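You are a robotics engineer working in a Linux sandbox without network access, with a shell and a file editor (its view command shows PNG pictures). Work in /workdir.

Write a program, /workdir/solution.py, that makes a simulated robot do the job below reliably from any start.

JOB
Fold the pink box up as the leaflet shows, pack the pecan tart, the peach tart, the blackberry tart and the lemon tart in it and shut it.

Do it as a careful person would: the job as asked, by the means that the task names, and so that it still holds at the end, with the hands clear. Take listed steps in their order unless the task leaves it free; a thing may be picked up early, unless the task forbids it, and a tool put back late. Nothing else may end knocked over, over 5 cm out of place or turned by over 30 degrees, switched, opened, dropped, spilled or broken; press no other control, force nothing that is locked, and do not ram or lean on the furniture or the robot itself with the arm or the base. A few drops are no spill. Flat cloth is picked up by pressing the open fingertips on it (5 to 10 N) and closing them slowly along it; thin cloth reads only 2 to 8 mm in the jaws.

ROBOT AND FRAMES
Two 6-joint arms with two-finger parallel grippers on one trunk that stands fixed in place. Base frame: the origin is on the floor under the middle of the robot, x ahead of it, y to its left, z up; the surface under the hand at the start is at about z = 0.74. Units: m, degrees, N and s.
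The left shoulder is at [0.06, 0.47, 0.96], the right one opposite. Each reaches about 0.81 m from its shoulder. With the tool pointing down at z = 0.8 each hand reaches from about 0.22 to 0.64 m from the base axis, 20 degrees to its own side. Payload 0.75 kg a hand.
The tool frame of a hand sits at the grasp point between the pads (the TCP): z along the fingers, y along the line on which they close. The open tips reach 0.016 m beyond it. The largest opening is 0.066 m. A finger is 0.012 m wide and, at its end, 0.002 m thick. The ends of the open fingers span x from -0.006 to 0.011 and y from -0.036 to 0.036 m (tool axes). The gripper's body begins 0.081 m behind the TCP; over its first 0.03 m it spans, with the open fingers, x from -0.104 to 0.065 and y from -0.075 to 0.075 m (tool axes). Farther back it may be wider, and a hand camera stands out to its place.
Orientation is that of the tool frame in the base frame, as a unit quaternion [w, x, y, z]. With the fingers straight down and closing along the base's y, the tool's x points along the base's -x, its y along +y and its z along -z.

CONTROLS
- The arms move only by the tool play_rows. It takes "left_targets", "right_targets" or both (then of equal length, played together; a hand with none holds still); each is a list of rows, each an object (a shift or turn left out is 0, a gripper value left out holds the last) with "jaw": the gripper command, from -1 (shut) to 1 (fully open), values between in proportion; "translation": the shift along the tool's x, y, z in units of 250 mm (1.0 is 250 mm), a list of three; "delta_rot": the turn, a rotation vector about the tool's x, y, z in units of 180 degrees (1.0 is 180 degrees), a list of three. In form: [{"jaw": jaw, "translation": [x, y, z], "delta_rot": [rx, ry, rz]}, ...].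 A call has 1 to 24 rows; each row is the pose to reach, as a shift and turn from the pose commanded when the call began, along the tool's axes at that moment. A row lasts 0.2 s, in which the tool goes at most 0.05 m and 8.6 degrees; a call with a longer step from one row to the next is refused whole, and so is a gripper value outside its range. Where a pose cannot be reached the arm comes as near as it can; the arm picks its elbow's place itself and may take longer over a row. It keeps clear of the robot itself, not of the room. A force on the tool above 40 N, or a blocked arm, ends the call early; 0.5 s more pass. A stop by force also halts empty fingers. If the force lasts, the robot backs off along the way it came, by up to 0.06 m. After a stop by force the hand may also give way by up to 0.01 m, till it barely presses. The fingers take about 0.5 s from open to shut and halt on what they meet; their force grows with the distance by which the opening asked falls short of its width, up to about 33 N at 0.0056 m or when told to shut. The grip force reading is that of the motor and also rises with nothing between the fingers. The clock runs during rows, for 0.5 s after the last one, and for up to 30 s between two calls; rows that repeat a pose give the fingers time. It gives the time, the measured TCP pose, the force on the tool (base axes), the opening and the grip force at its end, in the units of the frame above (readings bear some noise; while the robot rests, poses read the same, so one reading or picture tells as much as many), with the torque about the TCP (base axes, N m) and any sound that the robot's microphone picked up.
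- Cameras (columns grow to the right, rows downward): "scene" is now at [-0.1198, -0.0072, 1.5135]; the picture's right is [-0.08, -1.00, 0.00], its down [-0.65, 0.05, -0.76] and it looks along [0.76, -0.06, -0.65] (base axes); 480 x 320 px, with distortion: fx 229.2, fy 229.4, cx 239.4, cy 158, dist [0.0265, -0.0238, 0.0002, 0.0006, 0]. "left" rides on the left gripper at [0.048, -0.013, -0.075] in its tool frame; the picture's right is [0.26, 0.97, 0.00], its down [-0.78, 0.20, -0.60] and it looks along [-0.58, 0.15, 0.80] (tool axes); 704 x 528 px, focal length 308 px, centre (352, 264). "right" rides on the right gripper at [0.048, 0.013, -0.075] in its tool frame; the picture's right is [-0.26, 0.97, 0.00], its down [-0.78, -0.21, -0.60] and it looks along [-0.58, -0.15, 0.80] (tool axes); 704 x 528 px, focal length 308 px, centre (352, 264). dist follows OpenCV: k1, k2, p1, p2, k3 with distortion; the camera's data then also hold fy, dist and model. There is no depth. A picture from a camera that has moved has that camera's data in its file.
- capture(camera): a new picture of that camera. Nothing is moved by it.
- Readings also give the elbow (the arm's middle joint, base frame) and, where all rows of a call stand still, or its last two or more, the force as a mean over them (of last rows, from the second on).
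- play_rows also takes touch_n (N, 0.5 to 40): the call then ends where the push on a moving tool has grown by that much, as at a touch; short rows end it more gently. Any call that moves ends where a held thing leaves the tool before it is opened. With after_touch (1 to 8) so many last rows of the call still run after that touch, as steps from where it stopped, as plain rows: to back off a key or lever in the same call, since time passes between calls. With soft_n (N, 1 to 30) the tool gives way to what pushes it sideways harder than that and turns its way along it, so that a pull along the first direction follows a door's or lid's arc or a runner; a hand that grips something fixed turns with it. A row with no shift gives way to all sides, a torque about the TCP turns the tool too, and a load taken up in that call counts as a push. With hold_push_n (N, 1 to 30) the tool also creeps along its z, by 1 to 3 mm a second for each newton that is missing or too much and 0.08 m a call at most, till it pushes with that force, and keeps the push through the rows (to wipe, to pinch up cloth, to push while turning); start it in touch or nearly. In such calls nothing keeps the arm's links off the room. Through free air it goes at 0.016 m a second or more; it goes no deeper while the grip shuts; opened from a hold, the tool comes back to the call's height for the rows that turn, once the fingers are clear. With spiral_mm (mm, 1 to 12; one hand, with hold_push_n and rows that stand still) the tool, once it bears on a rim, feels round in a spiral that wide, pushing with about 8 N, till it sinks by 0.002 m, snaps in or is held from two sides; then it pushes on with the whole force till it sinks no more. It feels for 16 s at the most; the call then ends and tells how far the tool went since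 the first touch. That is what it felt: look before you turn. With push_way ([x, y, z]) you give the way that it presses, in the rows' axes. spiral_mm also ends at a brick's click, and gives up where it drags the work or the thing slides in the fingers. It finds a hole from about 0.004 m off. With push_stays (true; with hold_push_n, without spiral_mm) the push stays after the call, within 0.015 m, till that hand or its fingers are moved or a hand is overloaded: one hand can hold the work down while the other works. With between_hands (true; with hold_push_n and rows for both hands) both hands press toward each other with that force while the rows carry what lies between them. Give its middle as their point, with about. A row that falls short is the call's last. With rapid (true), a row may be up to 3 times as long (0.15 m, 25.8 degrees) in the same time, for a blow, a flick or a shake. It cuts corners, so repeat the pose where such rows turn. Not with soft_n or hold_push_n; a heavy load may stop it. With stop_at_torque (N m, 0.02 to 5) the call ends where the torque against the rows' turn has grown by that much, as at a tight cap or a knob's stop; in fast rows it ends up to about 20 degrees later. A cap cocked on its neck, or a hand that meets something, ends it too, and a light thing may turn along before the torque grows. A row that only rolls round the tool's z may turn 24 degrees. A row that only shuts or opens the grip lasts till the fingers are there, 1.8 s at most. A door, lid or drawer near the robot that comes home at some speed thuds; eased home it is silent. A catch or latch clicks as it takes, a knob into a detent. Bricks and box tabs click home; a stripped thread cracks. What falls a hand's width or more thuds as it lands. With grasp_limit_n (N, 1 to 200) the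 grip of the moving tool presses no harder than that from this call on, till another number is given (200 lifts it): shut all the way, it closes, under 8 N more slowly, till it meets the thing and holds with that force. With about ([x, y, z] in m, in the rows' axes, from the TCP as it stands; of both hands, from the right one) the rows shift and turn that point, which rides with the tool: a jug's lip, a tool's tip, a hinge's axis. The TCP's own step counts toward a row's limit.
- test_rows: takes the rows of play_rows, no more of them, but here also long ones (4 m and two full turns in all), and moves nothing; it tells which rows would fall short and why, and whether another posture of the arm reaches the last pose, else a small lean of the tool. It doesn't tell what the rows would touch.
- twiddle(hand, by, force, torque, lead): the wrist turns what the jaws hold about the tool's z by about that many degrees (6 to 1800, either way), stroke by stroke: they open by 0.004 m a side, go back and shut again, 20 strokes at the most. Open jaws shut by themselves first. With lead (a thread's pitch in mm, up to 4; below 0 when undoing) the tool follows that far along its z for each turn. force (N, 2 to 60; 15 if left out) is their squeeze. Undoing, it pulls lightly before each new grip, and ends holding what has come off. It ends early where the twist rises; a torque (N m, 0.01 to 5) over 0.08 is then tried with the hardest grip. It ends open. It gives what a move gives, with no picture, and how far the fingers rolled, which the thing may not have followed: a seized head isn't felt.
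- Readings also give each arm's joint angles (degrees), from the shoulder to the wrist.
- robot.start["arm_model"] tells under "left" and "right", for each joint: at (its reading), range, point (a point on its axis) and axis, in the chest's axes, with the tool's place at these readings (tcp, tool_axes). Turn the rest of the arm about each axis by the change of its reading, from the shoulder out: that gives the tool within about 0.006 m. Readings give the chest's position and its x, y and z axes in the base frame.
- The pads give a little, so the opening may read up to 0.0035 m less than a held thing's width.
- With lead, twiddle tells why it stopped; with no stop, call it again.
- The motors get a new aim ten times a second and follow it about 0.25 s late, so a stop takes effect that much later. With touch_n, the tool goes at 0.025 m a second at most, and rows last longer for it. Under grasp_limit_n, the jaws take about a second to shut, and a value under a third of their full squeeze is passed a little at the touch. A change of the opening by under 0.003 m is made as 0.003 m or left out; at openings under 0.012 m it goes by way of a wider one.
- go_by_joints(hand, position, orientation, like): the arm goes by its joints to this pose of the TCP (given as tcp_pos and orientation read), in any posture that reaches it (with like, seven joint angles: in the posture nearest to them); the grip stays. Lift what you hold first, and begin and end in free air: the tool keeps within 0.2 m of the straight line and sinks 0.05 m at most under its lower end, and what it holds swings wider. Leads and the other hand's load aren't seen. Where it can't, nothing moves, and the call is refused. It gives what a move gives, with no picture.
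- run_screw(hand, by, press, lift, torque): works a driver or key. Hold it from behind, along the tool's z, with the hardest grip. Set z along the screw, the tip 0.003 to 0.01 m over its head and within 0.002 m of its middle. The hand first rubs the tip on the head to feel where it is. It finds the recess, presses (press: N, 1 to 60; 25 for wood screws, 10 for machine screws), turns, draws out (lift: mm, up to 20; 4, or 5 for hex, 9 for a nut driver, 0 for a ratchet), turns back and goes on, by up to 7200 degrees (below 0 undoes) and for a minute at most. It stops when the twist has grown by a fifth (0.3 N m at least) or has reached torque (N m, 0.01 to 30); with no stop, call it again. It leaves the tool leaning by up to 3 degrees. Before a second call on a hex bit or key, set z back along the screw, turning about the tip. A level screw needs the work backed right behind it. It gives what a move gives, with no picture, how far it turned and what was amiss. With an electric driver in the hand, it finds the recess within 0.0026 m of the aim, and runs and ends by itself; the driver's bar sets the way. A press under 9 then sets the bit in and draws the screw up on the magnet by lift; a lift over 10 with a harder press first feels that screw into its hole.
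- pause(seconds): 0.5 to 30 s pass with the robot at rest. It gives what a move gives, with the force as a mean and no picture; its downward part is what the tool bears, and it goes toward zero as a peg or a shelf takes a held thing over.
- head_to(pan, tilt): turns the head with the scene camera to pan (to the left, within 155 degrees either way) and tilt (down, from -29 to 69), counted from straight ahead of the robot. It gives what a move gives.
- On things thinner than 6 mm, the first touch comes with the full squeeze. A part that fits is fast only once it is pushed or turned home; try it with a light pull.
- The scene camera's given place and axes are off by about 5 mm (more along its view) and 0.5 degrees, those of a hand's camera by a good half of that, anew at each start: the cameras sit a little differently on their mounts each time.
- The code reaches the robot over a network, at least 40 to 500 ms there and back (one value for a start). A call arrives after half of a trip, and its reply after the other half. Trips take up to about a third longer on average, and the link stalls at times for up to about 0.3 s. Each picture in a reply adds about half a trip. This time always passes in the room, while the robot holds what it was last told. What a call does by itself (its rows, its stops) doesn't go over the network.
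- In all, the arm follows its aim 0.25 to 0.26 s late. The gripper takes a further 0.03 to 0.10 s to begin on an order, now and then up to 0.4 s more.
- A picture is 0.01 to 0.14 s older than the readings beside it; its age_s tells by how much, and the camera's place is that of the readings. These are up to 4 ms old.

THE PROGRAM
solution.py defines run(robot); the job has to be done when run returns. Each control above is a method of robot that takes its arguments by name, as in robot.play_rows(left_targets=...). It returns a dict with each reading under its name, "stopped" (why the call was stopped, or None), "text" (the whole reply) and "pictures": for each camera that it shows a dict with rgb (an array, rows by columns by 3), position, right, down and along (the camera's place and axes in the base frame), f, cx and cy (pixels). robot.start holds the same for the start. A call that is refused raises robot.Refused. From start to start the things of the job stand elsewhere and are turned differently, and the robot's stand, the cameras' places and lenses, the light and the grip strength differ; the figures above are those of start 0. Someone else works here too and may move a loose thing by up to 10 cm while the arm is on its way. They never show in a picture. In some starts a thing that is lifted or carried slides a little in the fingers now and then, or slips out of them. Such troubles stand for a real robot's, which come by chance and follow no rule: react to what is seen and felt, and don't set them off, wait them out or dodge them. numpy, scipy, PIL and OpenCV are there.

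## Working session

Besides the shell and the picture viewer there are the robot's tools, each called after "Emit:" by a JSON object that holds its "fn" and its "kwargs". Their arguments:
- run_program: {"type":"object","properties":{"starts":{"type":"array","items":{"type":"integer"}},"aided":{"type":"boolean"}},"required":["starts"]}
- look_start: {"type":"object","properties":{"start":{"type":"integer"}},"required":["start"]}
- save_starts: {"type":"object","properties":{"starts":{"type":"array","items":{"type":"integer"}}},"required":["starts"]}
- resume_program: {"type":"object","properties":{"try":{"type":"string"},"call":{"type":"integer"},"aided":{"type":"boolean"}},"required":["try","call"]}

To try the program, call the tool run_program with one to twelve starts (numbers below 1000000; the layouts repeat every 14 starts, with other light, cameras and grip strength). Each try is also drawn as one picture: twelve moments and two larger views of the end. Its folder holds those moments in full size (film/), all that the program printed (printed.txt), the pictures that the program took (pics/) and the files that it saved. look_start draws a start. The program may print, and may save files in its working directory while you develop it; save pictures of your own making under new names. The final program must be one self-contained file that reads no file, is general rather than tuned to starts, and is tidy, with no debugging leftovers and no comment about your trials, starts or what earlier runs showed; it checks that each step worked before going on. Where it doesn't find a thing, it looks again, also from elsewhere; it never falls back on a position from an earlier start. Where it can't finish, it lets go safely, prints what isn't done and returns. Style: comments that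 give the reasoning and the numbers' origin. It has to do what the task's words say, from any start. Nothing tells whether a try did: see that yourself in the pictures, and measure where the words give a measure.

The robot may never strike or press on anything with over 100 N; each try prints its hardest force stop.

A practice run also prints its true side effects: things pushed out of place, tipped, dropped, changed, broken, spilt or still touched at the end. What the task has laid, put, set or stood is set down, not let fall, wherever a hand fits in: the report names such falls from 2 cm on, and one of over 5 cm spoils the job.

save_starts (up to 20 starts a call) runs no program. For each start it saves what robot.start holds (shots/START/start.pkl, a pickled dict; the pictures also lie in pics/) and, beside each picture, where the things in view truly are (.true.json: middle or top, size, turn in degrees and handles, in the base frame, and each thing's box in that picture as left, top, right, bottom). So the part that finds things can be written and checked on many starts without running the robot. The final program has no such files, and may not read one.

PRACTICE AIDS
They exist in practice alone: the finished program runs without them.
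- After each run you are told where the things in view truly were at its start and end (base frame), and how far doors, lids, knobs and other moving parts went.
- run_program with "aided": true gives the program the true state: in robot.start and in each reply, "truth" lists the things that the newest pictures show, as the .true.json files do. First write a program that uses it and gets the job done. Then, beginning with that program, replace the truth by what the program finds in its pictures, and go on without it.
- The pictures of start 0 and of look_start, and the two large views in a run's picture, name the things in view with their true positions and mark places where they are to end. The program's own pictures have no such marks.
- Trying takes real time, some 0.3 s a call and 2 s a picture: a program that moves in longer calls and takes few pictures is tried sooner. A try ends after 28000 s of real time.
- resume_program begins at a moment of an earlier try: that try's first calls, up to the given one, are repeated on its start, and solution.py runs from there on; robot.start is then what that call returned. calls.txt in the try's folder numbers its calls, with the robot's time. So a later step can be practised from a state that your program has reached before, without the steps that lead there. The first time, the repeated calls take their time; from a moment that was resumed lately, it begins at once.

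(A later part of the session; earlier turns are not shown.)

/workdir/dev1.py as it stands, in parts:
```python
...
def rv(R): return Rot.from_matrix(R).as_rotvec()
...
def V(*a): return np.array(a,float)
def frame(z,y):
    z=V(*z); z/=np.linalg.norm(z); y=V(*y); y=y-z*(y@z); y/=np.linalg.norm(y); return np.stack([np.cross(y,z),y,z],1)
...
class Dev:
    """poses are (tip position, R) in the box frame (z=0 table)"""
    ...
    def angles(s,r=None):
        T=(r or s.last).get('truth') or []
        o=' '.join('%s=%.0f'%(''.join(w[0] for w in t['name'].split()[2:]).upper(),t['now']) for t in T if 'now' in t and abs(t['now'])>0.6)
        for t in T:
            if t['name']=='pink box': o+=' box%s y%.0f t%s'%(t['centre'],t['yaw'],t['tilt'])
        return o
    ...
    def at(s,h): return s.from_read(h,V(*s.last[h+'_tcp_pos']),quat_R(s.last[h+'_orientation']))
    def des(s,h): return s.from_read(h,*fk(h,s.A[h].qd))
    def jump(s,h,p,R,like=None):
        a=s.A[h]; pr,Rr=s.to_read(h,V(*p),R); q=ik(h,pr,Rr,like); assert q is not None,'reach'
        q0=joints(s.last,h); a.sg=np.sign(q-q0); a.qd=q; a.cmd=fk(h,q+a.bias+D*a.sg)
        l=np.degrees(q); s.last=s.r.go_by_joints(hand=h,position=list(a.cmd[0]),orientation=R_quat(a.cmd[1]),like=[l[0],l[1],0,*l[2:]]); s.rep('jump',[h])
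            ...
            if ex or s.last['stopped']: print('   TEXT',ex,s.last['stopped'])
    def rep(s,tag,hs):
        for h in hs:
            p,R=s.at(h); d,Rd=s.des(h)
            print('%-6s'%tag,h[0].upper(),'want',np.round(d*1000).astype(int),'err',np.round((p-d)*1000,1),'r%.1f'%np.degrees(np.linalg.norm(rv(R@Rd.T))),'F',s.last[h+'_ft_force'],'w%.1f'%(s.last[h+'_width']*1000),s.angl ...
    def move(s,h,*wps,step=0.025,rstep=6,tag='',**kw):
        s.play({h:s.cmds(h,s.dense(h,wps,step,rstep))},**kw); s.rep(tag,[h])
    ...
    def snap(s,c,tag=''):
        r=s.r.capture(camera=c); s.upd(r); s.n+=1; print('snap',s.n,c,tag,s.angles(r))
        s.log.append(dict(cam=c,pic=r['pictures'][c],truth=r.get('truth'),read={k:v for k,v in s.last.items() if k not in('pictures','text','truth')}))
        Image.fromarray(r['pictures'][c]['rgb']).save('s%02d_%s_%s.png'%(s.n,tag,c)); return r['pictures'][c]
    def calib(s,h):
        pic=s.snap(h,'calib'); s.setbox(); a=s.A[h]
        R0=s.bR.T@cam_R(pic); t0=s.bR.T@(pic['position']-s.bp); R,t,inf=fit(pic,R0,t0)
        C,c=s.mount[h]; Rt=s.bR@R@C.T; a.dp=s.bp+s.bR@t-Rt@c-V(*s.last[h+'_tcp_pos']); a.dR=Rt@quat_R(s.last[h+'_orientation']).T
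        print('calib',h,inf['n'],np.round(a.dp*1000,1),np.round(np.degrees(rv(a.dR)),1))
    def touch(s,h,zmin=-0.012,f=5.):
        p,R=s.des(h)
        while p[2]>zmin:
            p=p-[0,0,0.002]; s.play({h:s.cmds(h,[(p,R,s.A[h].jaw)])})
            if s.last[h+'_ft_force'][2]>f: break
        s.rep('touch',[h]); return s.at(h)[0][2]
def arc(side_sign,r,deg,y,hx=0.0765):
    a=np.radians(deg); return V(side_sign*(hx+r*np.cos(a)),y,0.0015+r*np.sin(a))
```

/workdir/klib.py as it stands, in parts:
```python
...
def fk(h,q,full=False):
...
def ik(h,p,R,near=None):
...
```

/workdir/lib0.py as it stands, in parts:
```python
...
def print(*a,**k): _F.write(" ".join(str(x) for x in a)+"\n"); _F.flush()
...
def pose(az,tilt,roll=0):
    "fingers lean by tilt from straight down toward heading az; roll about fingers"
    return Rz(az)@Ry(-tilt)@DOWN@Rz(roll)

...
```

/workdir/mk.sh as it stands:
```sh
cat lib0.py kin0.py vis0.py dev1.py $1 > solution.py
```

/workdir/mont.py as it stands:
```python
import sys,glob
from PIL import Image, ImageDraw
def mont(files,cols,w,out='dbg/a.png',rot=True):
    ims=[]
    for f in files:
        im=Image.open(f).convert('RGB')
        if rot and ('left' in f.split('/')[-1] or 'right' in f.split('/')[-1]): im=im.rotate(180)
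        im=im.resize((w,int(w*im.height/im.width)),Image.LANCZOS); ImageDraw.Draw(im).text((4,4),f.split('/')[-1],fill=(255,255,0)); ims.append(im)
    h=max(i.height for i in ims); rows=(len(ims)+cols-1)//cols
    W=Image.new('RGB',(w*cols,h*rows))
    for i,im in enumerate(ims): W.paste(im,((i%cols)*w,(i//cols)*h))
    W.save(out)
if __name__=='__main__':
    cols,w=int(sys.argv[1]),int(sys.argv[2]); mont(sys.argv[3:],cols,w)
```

```bash
cd /workdir && R=$(ls -d runs/* | tail -1); cat $R/log.txt | cut -c1-150; python3 mont.py 4 352 $(ls $R/s*.png | tail -n +4 | head -8)
```

```text
jump   L want [-140   50   90] err [ 1.5 -1.8  3. ] r0.3 F [3.1, -7.4, -3.1] w66.0  box[0.462, 0.066, 0.741] y5 t0
snap 1 left calib  box[0.462, 0.066, 0.741] y5 t0
calib left 266 [-4.  -6.1  2.1] [-0.8  0.2 -0. ]
jump   R want [ 20 -60  80] err [-4.3  1.  -4.6] r0.6 F [-7.8, -7.3, 1.2] w66.0  box[0.462, 0.066, 0.741] y5 t0
snap 2 right calib  box[0.462, 0.066, 0.741] y5 t0
calib right 219 [ 0.7  0.8 -1.1] [-1.7 -1.2  3.2]
       R want [ 20 -40  15] err [-1.4 -3.1 -3.5] r0.7 F [-7.9, -9.0, 2.7] w0.0  box[0.462, 0.066, 0.741] y5 t0
touch  R want [ 20 -40   7] err [ 0.6 -1.  -0.4] r0.3 F [-5.6, -6.5, 5.2] w0.0  box[0.463, 0.066, 0.741] y5 t0
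       R want [ 20 -40  -3] err [3.7 1.8 9.7] r0.9 F [-8.5, -9.5, 12.4] w0.0  box[0.465, 0.069, 0.741] y5 t0
       L want [-137   50   12] err [-1.5 -0.3  0.5] r0.3 F [-2.2, 3.4, 2.4] w66.0  box[0.466, 0.069, 0.741] y5 t0
snap 3 left calib  box[0.466, 0.07, 0.741] y5 t0
calib left 244 [-4.3 -5.7  1.7] [-0.8  0.6 -0.3]
touch  L want [-142   47    0] err [-0.3 -2.5  3.1] r0.6 F [-4.5, 5.6, 10.2] w65.6  box[0.466, 0.07, 0.741] y5 t0
       L want [-128   50    2] err [-13.3  -6.3   1.2] r2.2 F [-10.0, 7.8, 12.1] w66.0  box[0.466, 0.07, 0.741] y5 t0
       L want [-124   50    2] err [-12.3  -7.6   1.1] r1.8 F [-10.5, 6.0, 10.7] w66.0  box[0.466, 0.07, 0.741] y5 t0
       L want [-120   50    2] err [-13.   -8.6   1.2] r1.8 F [-10.3, 6.9, 10.6] w66.0  box[0.466, 0.07, 0.741] y5 t0
       L want [-116   50    2] err [-13.2  -9.3   1.1] r1.8 F [-9.1, 6.0, 9.4] w66.0  box[0.466, 0.07, 0.741] y5 t0
snap 4 left in  box[0.466, 0.07, 0.741] y5 t0
       L want [-116   50    5] err [-1.3 -2.5  2.4] r0.7 F [2.3, -2.7, -5.1] w66.0 LS=1 box[0.469, 0.071, 0.741] y4 t0
snap 5 left a5 LS=1 box[0.469, 0.071, 0.741] y4 t0
       L want [-116   50    8] err [-1.4 -2.4  2.2] r0.7 F [2.0, -3.7, -5.8] w66.0 LS=1 box[0.469, 0.071, 0.741] y4 t0
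snap 6 left a10 LS=1 box[0.469, 0.071, 0.741] y4 t0
       L want [-114   50   15] err [-1.8 -2.7  1.9] r0.8 F [0.8, 0.1, -4.1] w66.0 LS=1 box[0.469, 0.071, 0.741] y4 t0
snap 7 left a20 LS=1 box[0.469, 0.071, 0.741] y4 t0
       L want [-107   50   27] err [-0.7 -1.5  1.8] r0.4 F [0.7, 0.0, -4.5] w66.0 LS=1 box[0.469, 0.071, 0.741] y4 t0
snap 8 left a40 LS=1 box[0.469, 0.071, 0.741] y4 t0
       L want [-97  50  36] err [-1.  -0.6  1. ] r0.4 F [0.4, -0.7, -3.8] w66.0 LS=1 box[0.469, 0.071, 0.741] y4 t0
snap 9 left a60 LS=1 box[0.469, 0.071, 0.741] y4 t0
       L want [-83  50  41] err [ 0.1 -3.5  3.8] r0.8 F [-3.1, 5.1, 1.9] w66.0 LS=1 box[0.469, 0.071, 0.741] y4 t0
snap 10 left a80 LS=1 box[0.469, 0.071, 0.741] y4 t0
       L want [-77  50  42] err [-1.4 -1.1 -1.3] r0.4 F [-3.2, 3.7, 2.8] w66.0 LS=1 box[0.469, 0.071, 0.741] y4 t0
snap 11 left a90 LS=1 box[0.469, 0.071, 0.741] y4 t0
       L want [-140   50   50] err [ 1.7 -0.8  2.9] r0.5 F [3.9, -5.8, -4.8] w66.0 LS=1 box[0.469, 0.071, 0.741] y4 t0
snap 12 left rel LS=1 box[0.469, 0.071, 0.741] y4 t0
snap 13 left rel2 LS=1 box[0.469, 0.071, 0.741] y4 t0
```

View /workdir/dbg/a.png

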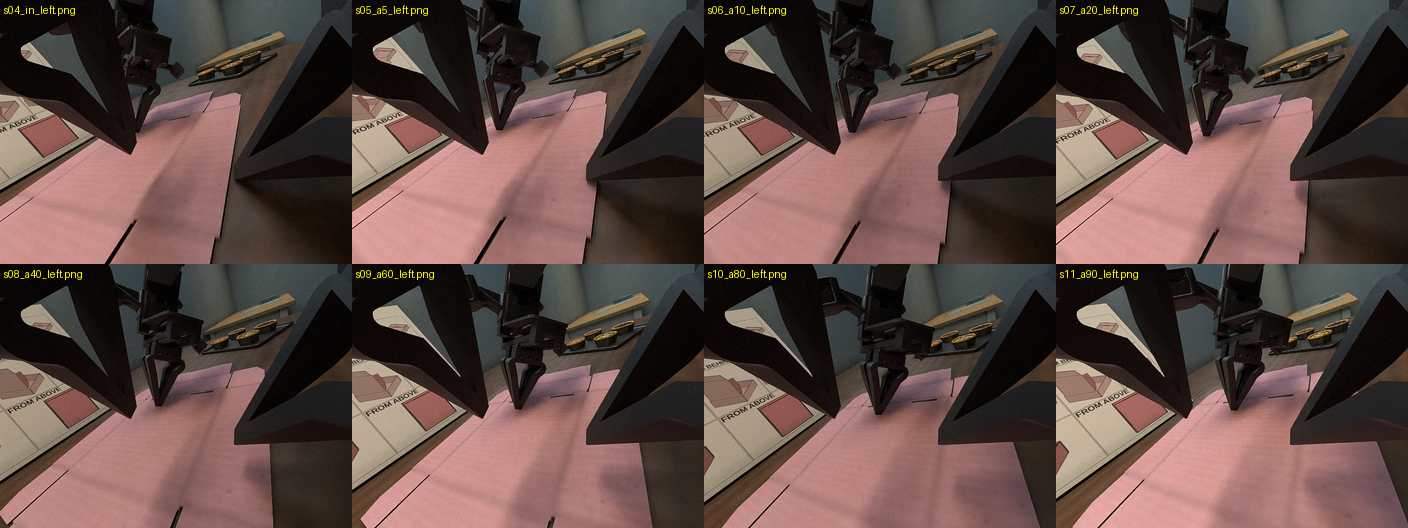

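```bash
cd /workdir && python3 - <<'EOF'
s=open('dev1.py').read()
s=s.replace("if t['name']=='pink box': o+=' box%s y%.0f t%s'%(t['centre'],t['yaw'],t['tilt'])","if t['name']=='pink box': o+=' box%d,%d,%d y%.0f'%(*[round(1000*x) for x in t['centre']],t['yaw'])+(' TILT%s'%t['tilt'] if t['tilt'] else '')")
s=s.replace("    def rep(s,tag,hs):\n","    def ang(s,n): return s.truth['pink box '+n]['now']\n    def rep(s,tag,hs):\n        if not tag: return\n")
s=s.replace("'err',np.round((p-d)*1000,1),'r%.1f'%np.degrees(np.linalg.norm(rv(R@Rd.T))),'F',s.last[h+'_ft_force'],'w%.1f'%(s.last[h+'_width']*1000)","'err %.1f %.1f %.1f'%tuple((p-d)*1000),'F %.0f %.0f %.0f'%tuple(s.last[h+'_ft_force']),'w%.1f'%(s.last[h+'_width']*1000)")
s=s.replace("print('snap',s.n,c,tag,s.angles(r))","s.last=dict(s.last,truth=r.get('truth'))")
open('dev1.py','w').write(s)
EOF
cat > e1.py <<'EOF'
def run(robot):
    d=Dev(robot); robot.head_to(pan=5,tilt=50)
    RL=frame([0.5,-0.3,-0.8],[1,0,0]); RH=pose(50,30)
    d.A['left'].side=-1
    d.jump('left',[-0.14,0.05,0.09],RL); d.calib('left')
    d.jump('right',[0.02,-0.06,0.08],RH); d.calib('right')
    d.move('right',([0.02,-0.04,0.015],RH,-1)); z=d.touch('right')
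    d.move('right',([0.02,-0.04,z-0.012],),tag='hold')
    tops=[30,60,90,110]
    for zv,dz,push in(([0.5,0,-0.86],0.0,0.012),([0.5,0,-0.86],0.001,0.012),([0.7,0,-0.7],0.0005,0.012),([0.25,0,-0.96],0.0005,0.012),([0.5,-0.3,-0.8],0.0005,0.012),([0.5,0,-0.86],0.0005,0.02)):
        RL=frame(zv,[1,0,0]); print('== TRY',zv,dz,push)
        d.move('left',([-0.142,0.05,0.02],RL)); d.calib('left'); d.move('left',([-0.137,0.05,0.010],RL)); z=d.touch('left')+dz
        d.move('left',([-0.130,0.05,z],),step=0.003,tag='near')
        d.move('left',([-0.128+push,0.05,z],),step=0.003,tag='in'); d.snap('left','in')
        for dz in(0.002,0.005,0.010):
            d.move('left',([-0.128+push,0.05,z+dz],),step=0.002,tag='up')
        d.snap('left','up')
        if d.ang('left side')>8 and tops:
            a=tops.pop(0)
            d.move('left',*[(arc(-1,0.040,b,0.05),) for b in range(20,a+1,10)],step=0.006,tag='a%d'%a); d.snap('left','a%d'%a)
            d.move('left',*[(arc(-1,0.040,b,0.05),) for b in range(a,10,-10)],([-0.142,0.05,0.015],),step=0.01,tag='rel'); d.last=robot.pause(seconds=5); d.rep('later',['left'])
            if d.ang('left side')>10: break
        d.move('left',([-0.142,0.05,0.02],))
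EOF
sh mk.sh e1.py
```

```text
(no output)
```

Emit:
{"fn": "run_program", "kwargs": {"starts": [0], "aided": true}}

```text
start 0: the program ran to its end; ended at 101 s after 109 calls; force stops 0; side effects: tart box is still touched; picture: runs/008_start0/film.png
truly, at the start (base frame, m): pink box middle [0.462, 0.066, 0.741], turned 5.0 degrees; pecan tart middle [0.445, -0.363, 0.755], turned 66.0 degrees; pink box inside top [0.462, 0.067, 0.743], turned 5.0 degrees; peach tart middle [0.479, -0.288, 0.755], turned 103.0 degrees; blackberry tart middle [0.363, -0.326, 0.755], turned 140.0 degrees; lemon tart middle [0.397, -0.251, 0.755], turned 177.0 degrees; pink box left side middle [0.361, 0.057, 0.741], turned to -0.0 degrees (shut 90.0, open 0.0); pink box left front ear middle [0.37, -0.05, 0.741], turned to -0.0 degrees (shut 90.0, open 0.0); pink box front wall middle [0.472, -0.041, 0.741], turned to -0.0 degrees (shut 90.0, open 0.0); pink box left back ear middle [0.352, 0.163, 0.741], turned to 0.0 degrees (shut 90.0, open 0.0); pink box wall top middle [0.474, -0.07, 0.741], turned to -0.0 degrees (shut 90.0, open 0.0); pink box inner wall middle [0.477, -0.098, 0.741], turned to 0.0 degrees (shut 90.0, open 0.0); small baking sheet middle [0.421, -0.307, 0.744], turned 66.0 degrees; pink box back wall middle [0.453, 0.173, 0.741], turned to -0.0 degrees (shut 90.0, open 0.0); pink box right side middle [0.564, 0.075, 0.741], turned to -0.0 degrees (shut 90.0, open 0.0); pink box right front ear middle [0.573, -0.033, 0.741], turned to -0.0 degrees (shut 90.0, open 0.0)
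truly, at the end (base frame, m): pink box middle [0.486, 0.068, 0.741], turned -3.0 degrees; pecan tart middle [0.445, -0.363, 0.755], turned 66.0 degrees; pink box inside top [0.486, 0.07, 0.743], turned -3.0 degrees; peach tart middle [0.479, -0.288, 0.755], turned 103.0 degrees; blackberry tart middle [0.363, -0.326, 0.755], turned 140.0 degrees; lemon tart middle [0.397, -0.251, 0.755], turned 177.0 degrees; pink box front wall middle [0.48, -0.039, 0.742], turned to 0.0 degrees (shut 90.0, open 0.0); pink box left side middle [0.384, 0.074, 0.742], turned to 1.1 degrees (shut 90.0, open 0.0); pink box left back ear middle [0.39, 0.18, 0.742], turned to 0.1 degrees (shut 90.0, open 0.0); pink box wall top middle [0.478, -0.068, 0.742], turned to -0.0 degrees (shut 90.0, open 0.0); pink box right side middle [0.588, 0.062, 0.742], turned to 0.1 degrees (shut 90.0, open 0.0); pink box right front ear middle [0.582, -0.045, 0.742], turned to 0.0 degrees (shut 90.0, open 0.0); pink box inner wall middle [0.477, -0.096, 0.742], turned to -0.0 degrees (shut 90.0, open 0.0); pink box left front ear middle [0.378, -0.033, 0.742], turned to 0.0 degrees (shut 90.0, open 0.0); pink box back wall middle [0.492, 0.175, 0.741], turned to 0.0 degrees (shut 90.0, open 0.0); pink box right back ear middle [0.594, 0.169, 0.742], turned to 0.0 degrees (shut 90.0, open 0.0)
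truly, parts that move: pink box left side turns from 90 (shut) to 0 (open) degrees: -0 at the start, -0 to 3.1 on the way, 1.1 at the end; pink box left front ear turns from 90 (shut) to 0 (open) degrees: -0 at the start, -0 to -0 on the way, 0 at the end; pink box front wall turns from 90 (shut) to 0 (open) degrees: -0 at the start, -0 to -0 on the way, 0 at the end; pink box left back ear turns from 90 (shut) to 0 (open) degrees: 0 at the start, 0 to 0.1 on the way, 0.1 at the end; pink box wall top turns from 90 (shut) to 0 (open) degrees: -0 at the start, -0 to -0 on the way, -0 at the end; pink box inner wall turns from 90 (shut) to 0 (open) degrees: 0 at the start, 0 to 0 on the way, -0 at the end; pink box back wall turns from 90 (shut) to 0 (open) degrees: -0 at the start, -0 to -0 on the way, 0 at the end; pink box right side turns from 90 (shut) to 0 (open) degrees: -0 at the start, -0 to 0.1 on the way, 0.1 at the end
```

```bash
cd /workdir && R=$(ls -d runs/* | tail -1); cat $R/log.txt | cut -c1-150; python3 mont.py 4 352 $(ls $R/s*.png | grep -v calib | head -8)
```

```text
jump   L want [-140   50   90] err 1.5 -1.8 3.0 F 3 -7 -3 w66.0  box462,66,741 y5
calib left 266 [-4.  -6.1  2.1] [-0.8  0.2 -0. ]
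jump   R want [ 20 -60  80] err -4.3 1.0 -4.6 F -8 -7 1 w66.0  box462,66,741 y5
calib right 219 [ 0.7  0.8 -1.1] [-1.7 -1.2  3.2]
touch  R want [ 20 -40   7] err 0.6 -1.0 -0.4 F -6 -6 5 w0.0  box463,66,741 y5
hold   R want [ 20 -40  -5] err 4.4 2.4 11.7 F -9 -10 14 w0.0  box466,70,741 y5
== TRY [0.5, 0, -0.86] 0.0 0.012
calib left 250 [-3.4 -8.3  0.8] [-0.9 -0.1 -0.2]
touch  L want [-137   50   -2] err 0.7 0.3 1.7 F -4 6 10 w65.6  box467,71,741 y5
near   L want [-130   50    0] err -5.5 -1.2 0.4 F -7 7 8 w66.0  box467,71,741 y5
in     L want [-116   50    0] err -11.8 -7.2 0.1 F -9 6 12 w66.0  box467,71,741 y5
up     L want [-116   50    2] err -7.1 -3.7 -0.6 F -0 -2 -6 w66.0  box469,72,741 y4
up     L want [-116   50    5] err 0.1 -1.6 1.1 F 2 -4 -5 w66.0  box469,72,741 y4
up     L want [-116   50   10] err 0.8 -2.1 1.5 F 4 -6 -5 w66.0  box469,72,741 y4
== TRY [0.5, 0, -0.86] 0.001 0.012
calib left 252 [-3.3 -8.8  1. ] [-0.9  0.   0.1]
touch  L want [-137   50    0] err 0.6 0.1 0.3 F -4 6 9 w66.0  box469,72,741 y4
near   L want [-130   50    1] err -5.6 -1.3 -1.1 F -6 7 9 w66.0  box469,72,741 y4
in     L want [-116   50    1] err -9.3 -4.7 -0.9 F -8 8 5 w66.0  box470,73,741 y4
up     L want [-116   50    3] err -8.6 -3.5 -2.3 F -2 0 -6 w66.0  box471,73,741 y3
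up     L want [-116   50    6] err -0.9 -0.8 0.7 F 2 -1 -5 w66.0  box471,73,741 y3
up     L want [-116   50   11] err -0.1 -1.8 0.6 F 2 -3 -6 w66.0  box471,73,741 y3
== TRY [0.7, 0, -0.7] 0.0005 0.012
calib left 274 [-3.9 -8.2  0. ] [-1.1  0.1 -0.1]
touch  L want [-137   50   -2] err 0.6 -2.3 2.2 F -7 9 12 w65.6  box471,73,741 y3
near   L want [-130   50    1] err 0.1 -2.1 0.6 F -0 -1 -4 w66.0  box471,73,741 y3
in     L want [-116   50    1] err -8.7 -6.8 -0.3 F -7 4 7 w66.0  box472,73,741 y2
up     L want [-116   50    3] err -8.2 -5.1 -1.3 F -2 -4 -6 w66.0  box473,73,741 y2
up     L want [-116   50    6] err 0.4 -1.4 1.7 F 3 -6 -6 w66.0  box473,73,741 y2
up     L want [-116   50   11] err 1.0 0.3 0.3 F 4 -6 -6 w66.0  box473,73,741 y2
== TRY [0.25, 0, -0.96] 0.0005 0.012
calib left 205 [-2.9 -5.1  2.5] [-0.7 -0.1  0.1]
touch  L want [-137   50    0] err -0.1 -1.3 1.1 F -6 6 9 w66.0  box473,73,741 y2
near   L want [-130   50    2] err -6.1 -2.0 -0.4 F -6 5 4 w66.0  box473,73,741 y2
in     L want [-116   50    2] err -11.5 -5.3 -0.4 F -10 8 7 w66.0  box473,73,741 y2
up     L want [-116   50    4] err -11.2 -5.1 -2.4 F -4 1 -5 w66.0  box473,73,741 y2
up     L want [-116   50    7] err -9.5 -4.4 -3.9 F -1 -2 -7 w66.0 LS=2 box475,72,741 y1
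up     L want [-116   50   12] err -1.1 -0.5 -0.5 F 2 -1 -4 w66.0  box475,72,741 y1
== TRY [0.5, -0.3, -0.8] 0.0005 0.012
calib left 251 [-5.9 -6.8  2. ] [-0.7  0.4 -0. ]
touch  L want [-137   50    2] err 1.7 -1.1 1.5 F -4 5 8 w66.0  box475,72,741 y1
near   L want [-130   50    4] err -4.3 -2.5 -0.4 F -6 6 8 w66.0  box475,72,741 y1
in     L want [-116   50    4] err -11.0 -5.2 -0.4 F -12 10 12 w66.0  box476,72,741 y1
up     L want [-116   50    6] err -10.4 -5.1 -2.5 F -5 -1 -3 w66.0  box476,72,741 y0
up     L want [-116   50    9] err -8.9 -4.7 -3.2 F -2 -2 -6 w66.0 LS=3 box477,71,741 y0
up     L want [-116   50   14] err -2.6 -1.5 0.2 F 2 -1 -4 w66.0 LS=1 box478,71,741 y0
== TRY [0.5, 0, -0.86] 0.0005 0.02
calib left 247 [-3.6 -9.   0.2] [-0.9 -0.1  0.3]
touch  L want [-137   50   -2] err 0.8 -0.3 1.6 F -6 7 11 w66.0 LS=1 box478,71,741 y0
near   L want [-130   50    0] err -5.3 -1.6 -0.7 F -8 6 7 w66.0 LS=1 box478,71,741 y0
in     L want [-108   50    0] err -14.6 -6.5 -0.7 F -13 11 14 w66.0  box482,69,741 y-1
up     L want [-108   50    2] err -10.3 -4.1 -2.2 F -5 3 -4 w66.0 LS=1 box485,68,741 y-2
up     L want [-108   50    5] err -8.7 -3.3 -3.8 F -3 -1 -6 w66.0 LS=2 box486,68,741 y-3
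up     L want [-108   50   10] err 0.2 0.6 -0.2 F 1 -1 -6 w66.0 LS=1 box486,68,741 y-3
```

```bash
cd /workdir && cat > e2.py <<'EOF'
def run(robot):
    d=Dev(robot); data=[]; h='left'; a=d.A[h]
    for R,p in((pose(-50,15),[-0.03,0.05]),(frame([0.4,0,-0.9],[1,0,0]),[-0.16,0.05]),):
        p=V(*p,0) if p[0]<-0.1 else V(-0.17,0.1,0)
        if a.jaw==1: d.jump(h,p+[0,0,0.08],R)
        d.move(h,(p+[0,0,0.05],R,-1),(p+[0,0,0.014],R,-1)); z=d.touch(h); p[2]=z-0.012
        d.move(h,(p,),tag='press')
        t=V(0.74,0.67,0); r=V(0.67,-0.74,0)
        for v in [t*k for k in(0,.01,.02,.03,0.01,-0.01,-0.02,-0.03,0)]+[r*k for k in(.004,.008,.012,0,-.004,-.008,-.012,0)]:
            d.move(h,(p+v,)); d.last=robot.pause(seconds=1.0)
            qm=d.qm(h); e=ik(h,*a.cmd,qm)-qm; J=fk(h,qm,True)[2]; F=V(*d.last[h+'_ft_force']); T=V(*d.last[h+'_wrist_torque'])
            data.append((e,-J.T@np.r_[F,T],F,T,d.at(h)[0]-d.des(h)[0]))
        d.move(h,(p+[0,0,0.04],))
    pickle.dump(data,open('id.pkl','wb'))
EOF
sh mk.sh e2.py
cat > t2.py <<'EOF'
from klib import *
import sys
D=pickle.load(open(sys.argv[1]+'/id.pkl','rb'))
np.set_printoptions(precision=1)
E=np.array([d[0] for d in D]);T=np.array([d[1] for d in D])
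for d in D[:17]: print(np.degrees(d[0]),d[1],d[2],d[4]*1000)
for j in range(6):
  for s in (slice(0,17),slice(17,34)):
    c=np.polyfit(E[s,j],T[s,j],1); print(j,np.round(c,2),round(np.std(np.polyval(c,E[s,j])-T[s,j]),2),round(np.std(T[s,j]),2))
EOF
```

```text
(no output)
```

Emit:
{"fn": "run_program", "kwargs": {"starts": [0], "aided": true}}

```text
start 0: the program ran to its end; ended at 112 s after 97 calls; force stops 1, the hardest at 53 N; side effects: none; picture: runs/009_start0/film.png
truly, at the start (base frame, m): pink box middle [0.462, 0.066, 0.741], turned 5.0 degrees; pecan tart middle [0.445, -0.363, 0.755], turned 66.0 degrees; pink box inside top [0.462, 0.067, 0.743], turned 5.0 degrees; peach tart middle [0.479, -0.288, 0.755], turned 103.0 degrees; blackberry tart middle [0.363, -0.326, 0.755], turned 140.0 degrees; lemon tart middle [0.397, -0.251, 0.755], turned 177.0 degrees; pink box left side middle [0.361, 0.057, 0.741], turned to -0.0 degrees (shut 90.0, open 0.0); pink box left front ear middle [0.37, -0.05, 0.741], turned to -0.0 degrees (shut 90.0, open 0.0); pink box front wall middle [0.472, -0.041, 0.741], turned to -0.0 degrees (shut 90.0, open 0.0); pink box left back ear middle [0.352, 0.163, 0.741], turned to 0.0 degrees (shut 90.0, open 0.0); pink box wall top middle [0.474, -0.07, 0.741], turned to -0.0 degrees (shut 90.0, open 0.0); pink box inner wall middle [0.477, -0.098, 0.741], turned to 0.0 degrees (shut 90.0, open 0.0); small baking sheet middle [0.421, -0.307, 0.744], turned 66.0 degrees; pink box back wall middle [0.453, 0.173, 0.741], turned to -0.0 degrees (shut 90.0, open 0.0); pink box right side middle [0.564, 0.075, 0.741], turned to -0.0 degrees (shut 90.0, open 0.0); pink box right front ear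 middle [0.573, -0.033, 0.741], turned to -0.0 degrees (shut 90.0, open 0.0)
truly, at the end (base frame, m): pink box middle [0.462, 0.066, 0.741], turned 5.0 degrees; pecan tart middle [0.445, -0.363, 0.755], turned 66.0 degrees; pink box inside top [0.462, 0.067, 0.743], turned 5.0 degrees; peach tart middle [0.479, -0.288, 0.755], turned 103.0 degrees; blackberry tart middle [0.363, -0.326, 0.755], turned 140.0 degrees; lemon tart middle [0.397, -0.251, 0.755], turned 177.0 degrees; pink box left back ear middle [0.352, 0.163, 0.741], turned to 0.0 degrees (shut 90.0, open 0.0); pink box left side middle [0.361, 0.057, 0.741], turned to -0.0 degrees (shut 90.0, open 0.0); pink box back wall middle [0.453, 0.173, 0.741], turned to -0.0 degrees (shut 90.0, open 0.0); pink box left lid wing middle [0.353, 0.27, 0.741], turned to 0.0 degrees (shut 90.0, open 0.0); pink box left front ear middle [0.37, -0.05, 0.741], turned to -0.0 degrees (shut 90.0, open 0.0); pink box lid middle [0.444, 0.274, 0.741], turned to 0.0 degrees (shut 90.0, open 0.0); pink box front wall middle [0.472, -0.041, 0.741], turned to -0.0 degrees (shut 90.0, open 0.0); pink box wall top middle [0.474, -0.07, 0.741], turned to -0.0 degrees (shut 90.0, open 0.0); pink box right back ear middle [0.555, 0.181, 0.741], turned to 0.0 degrees (shut 90.0, open 0.0); pink box right side middle [0.564, 0.075, 0.741], turned to -0.0 degrees (shut 90.0, open 0.0)
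truly, parts that move: pink box left side turns from 90 (shut) to 0 (open) degrees: -0 at the start, -0 to -0 on the way, -0 at the end; pink box left front ear turns from 90 (shut) to 0 (open) degrees: -0 at the start, -0 to -0 on the way, -0 at the end; pink box front wall turns from 90 (shut) to 0 (open) degrees: -0 at the start, -0 to -0 on the way, -0 at the end; pink box left back ear turns from 90 (shut) to 0 (open) degrees: 0 at the start, 0 to 0 on the way, 0 at the end; pink box wall top turns from 90 (shut) to 0 (open) degrees: -0 at the start, -0 to -0 on the way, -0 at the end; pink box inner wall turns from 90 (shut) to 0 (open) degrees: 0 at the start, 0 to 0 on the way, 0 at the end; pink box back wall turns from 90 (shut) to 0 (open) degrees: -0 at the start, -0 to -0 on the way, -0 at the end; pink box right side turns from 90 (shut) to 0 (open) degrees: -0 at the start, -0 to -0 on the way, -0 at the end
```

```bash
cd /workdir && python3 t2.py $(ls -d runs/* | tail -1)
```

```text
[-0.   2.  -0.9 -1.2 -2.1  1.2] [-0.2  0.4  0.8  0.   0.3  0.1] [ 0.5 -1.6  0.2] [ 0.3  0.1 12.1]
[ 0.2  1.2 -0.7 -1.3 -2.4  1.4] [-0.2 -0.9  1.2  0.   0.7  0. ] [ 2.6 -4.3 -4.8] [ 0.6  0.5 16.6]
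[ 0.1  1.1 -0.5 -1.1 -2.7  1.3] [-0.4 -0.7  1.4  0.   0.7  0.1] [ 2.8 -4.9 -4.2] [ 0.3  0.2 16.4]
[-0.2  1.2 -0.4  0.4 -3.  -0.3] [ 0.1 -0.7  1.5 -0.1  0.7 -0.1] [ 3.5 -4.3 -4.2] [-0.  -0.2 17.1]
[ 0.2  2.5 -1.3 -1.1 -2.2  1.2] [ 0.3  0.1 -1.3 -0.  -0.6 -0. ] [-1.8  3.6  1.9] [-0.1  4.  13.6]
[-0.   2.3 -1.4 -0.6 -1.9  0.3] [ 0.5  0.1 -1.7 -0.1 -0.8 -0.1] [-2.   5.1  2.8] [-0.8  4.2 12.3]
[-0.1  2.3 -1.4 -0.7 -1.9  0.5] [ 0.5 -0.1 -1.6 -0.  -0.7 -0. ] [-1.5  4.6  1.8] [-1.3  4.  12.4]
[-0.1  2.3 -1.4 -0.9 -1.9  0.7] [ 0.5  0.3 -1.3 -0.1 -0.6 -0.1] [-1.4  4.5  2.7] [-1.1  4.  12.5]
[-0.2  1.2 -1.  -0.5 -2.2  0.2] [-0.2 -0.6  1.7 -0.1  0.8 -0.1] [ 3.  -5.4 -4.3] [-1.5  0.5 16.5]
[-0.2  2.5 -1.6 -0.8 -1.8  0.6] [-0.1 -0.  -1.7  0.  -0.7  0.1] [-2.9  4.2  2.2] [-2.9  3.3 13. ]
[-0.2  2.5 -1.7 -0.7 -1.7  0.5] [-0.3  0.3 -1.5 -0.  -0.6  0.1] [-3.3  3.8  2.9] [-3.   3.6 13.1]
[-0.   2.5 -1.5 -0.7 -1.9  0.7] [-0.2  0.  -1.6 -0.  -0.7  0. ] [-3.3  3.9  2.2] [-2.1  3.4 13.5]
[ 0.1  1.  -0.2 -1.2 -3.1  1.3] [-0.  -0.7  1.3 -0.1  0.7 -0.1] [ 2.8 -4.4 -4.2] [ 1.9  0.6 16.6]
[ 0.1  1.  -0.3 -1.3 -3.   1.4] [ 0.6 -0.7  1.5  0.1  0.7 -0.1] [ 4.4 -4.  -4.3] [ 1.7  0.6 16.2]
[ 0.1  1.1 -0.3 -1.4 -3.1  1.5] [ 0.  -0.8  1.6 -0.   0.8 -0.1] [ 3.3 -5.1 -5. ] [ 1.6  0.8 16.5]
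[ 0.1  1.2 -0.2 -1.7 -3.3  1.8] [-0.1 -1.   1.2 -0.1  0.6 -0.1] [ 2.7 -4.8 -5.1] [ 1.7  0.4 17.4]
[ 0.   2.4 -1.4 -0.8 -1.8  0.9] [-0.2 -0.  -1.5 -0.  -0.6  0. ] [-3.   3.5  2. ] [-1.   3.  12.9]
0 [-3.9  0. ] 0.3 0.3
0 [ 1.9 -0.1] 0.42 0.42
1 [38.1 -1.5] 0.21 0.47
1 [35.5 -1.3] 0.43 0.72
2 [146.7   2.4] 0.55 1.45
2 [26.7  1.3] 1.34 1.47
3 [-1.7 -0.1] 0.04 0.04
3 [-3.5 -0. ] 0.12 0.13
4 [-59.3  -2.4] 0.37 0.67
4 [-15.2   0.1] 0.87 0.91
5 [ 0.8 -0. ] 0.06 0.06
5 [-4.7  0.2] 0.05 0.06
```

```bash
cd /workdir && ls -la && cat mk.sh && wc -l *.py
```

```text
total 124
drwxr-xr-x  7 agent agent  4096 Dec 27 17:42 .
drwxr-xr-x 22 root  root   4096 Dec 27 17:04 ..
drwxr-xr-x  2 agent agent  4096 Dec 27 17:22 dbg
-rw-r--r--  1 agent agent  6155 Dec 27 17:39 dev1.py
-rw-r--r--  1 agent agent  1536 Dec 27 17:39 e1.py
-rw-r--r--  1 agent agent   877 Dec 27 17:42 e2.py
-rw-r--r--  1 agent agent   736 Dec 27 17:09 geo.py
-rw-r--r--  1 agent agent  1522 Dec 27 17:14 kin0.py
-rw-r--r--  1 agent agent  3815 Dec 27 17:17 klib.py
-rw-r--r--  1 agent agent  2390 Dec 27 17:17 lib0.py
-rw-r--r--  1 agent agent    53 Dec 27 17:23 mk.sh
-rw-r--r--  1 agent agent   699 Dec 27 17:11 mont.py
drwxr-xr-x  2 agent agent  4096 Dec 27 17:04 pics
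-rw-r--r--  1 agent agent   731 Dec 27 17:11 r2.py
-rw-r--r--  1 agent agent  1289 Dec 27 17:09 rect.py
drwxr-xr-x 10 agent agent  4096 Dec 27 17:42 runs
drwxr-xr-x 16 agent agent  4096 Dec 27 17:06 shots
-rw-r--r--  1 agent agent 17202 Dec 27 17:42 solution.py
drwxr-xr-x  3 agent agent  4096 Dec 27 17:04 start0
-rw-r--r--  1 agent agent  1179 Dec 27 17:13 t1.py
-rw-r--r--  1 agent agent   417 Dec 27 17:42 t2.py
-rw-r--r--  1 agent agent   865 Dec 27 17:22 t3.py
-rw-r--r--  1 agent agent  2485 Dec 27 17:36 t4.py
-rw-r--r--  1 agent agent  6258 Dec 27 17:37 vis0.py
cat lib0.py kin0.py vis0.py dev1.py $1 > solution.py
   99 dev1.py
   23 e1.py
   14 e2.py
   12 geo.py
   27 kin0.py
   69 klib.py
   44 lib0.py
   14 mont.py
   17 r2.py
   24 rect.py
  277 solution.py
   20 t1.py
    9 t2.py
   17 t3.py
   36 t4.py
   93 vis0.py
  795 total
```

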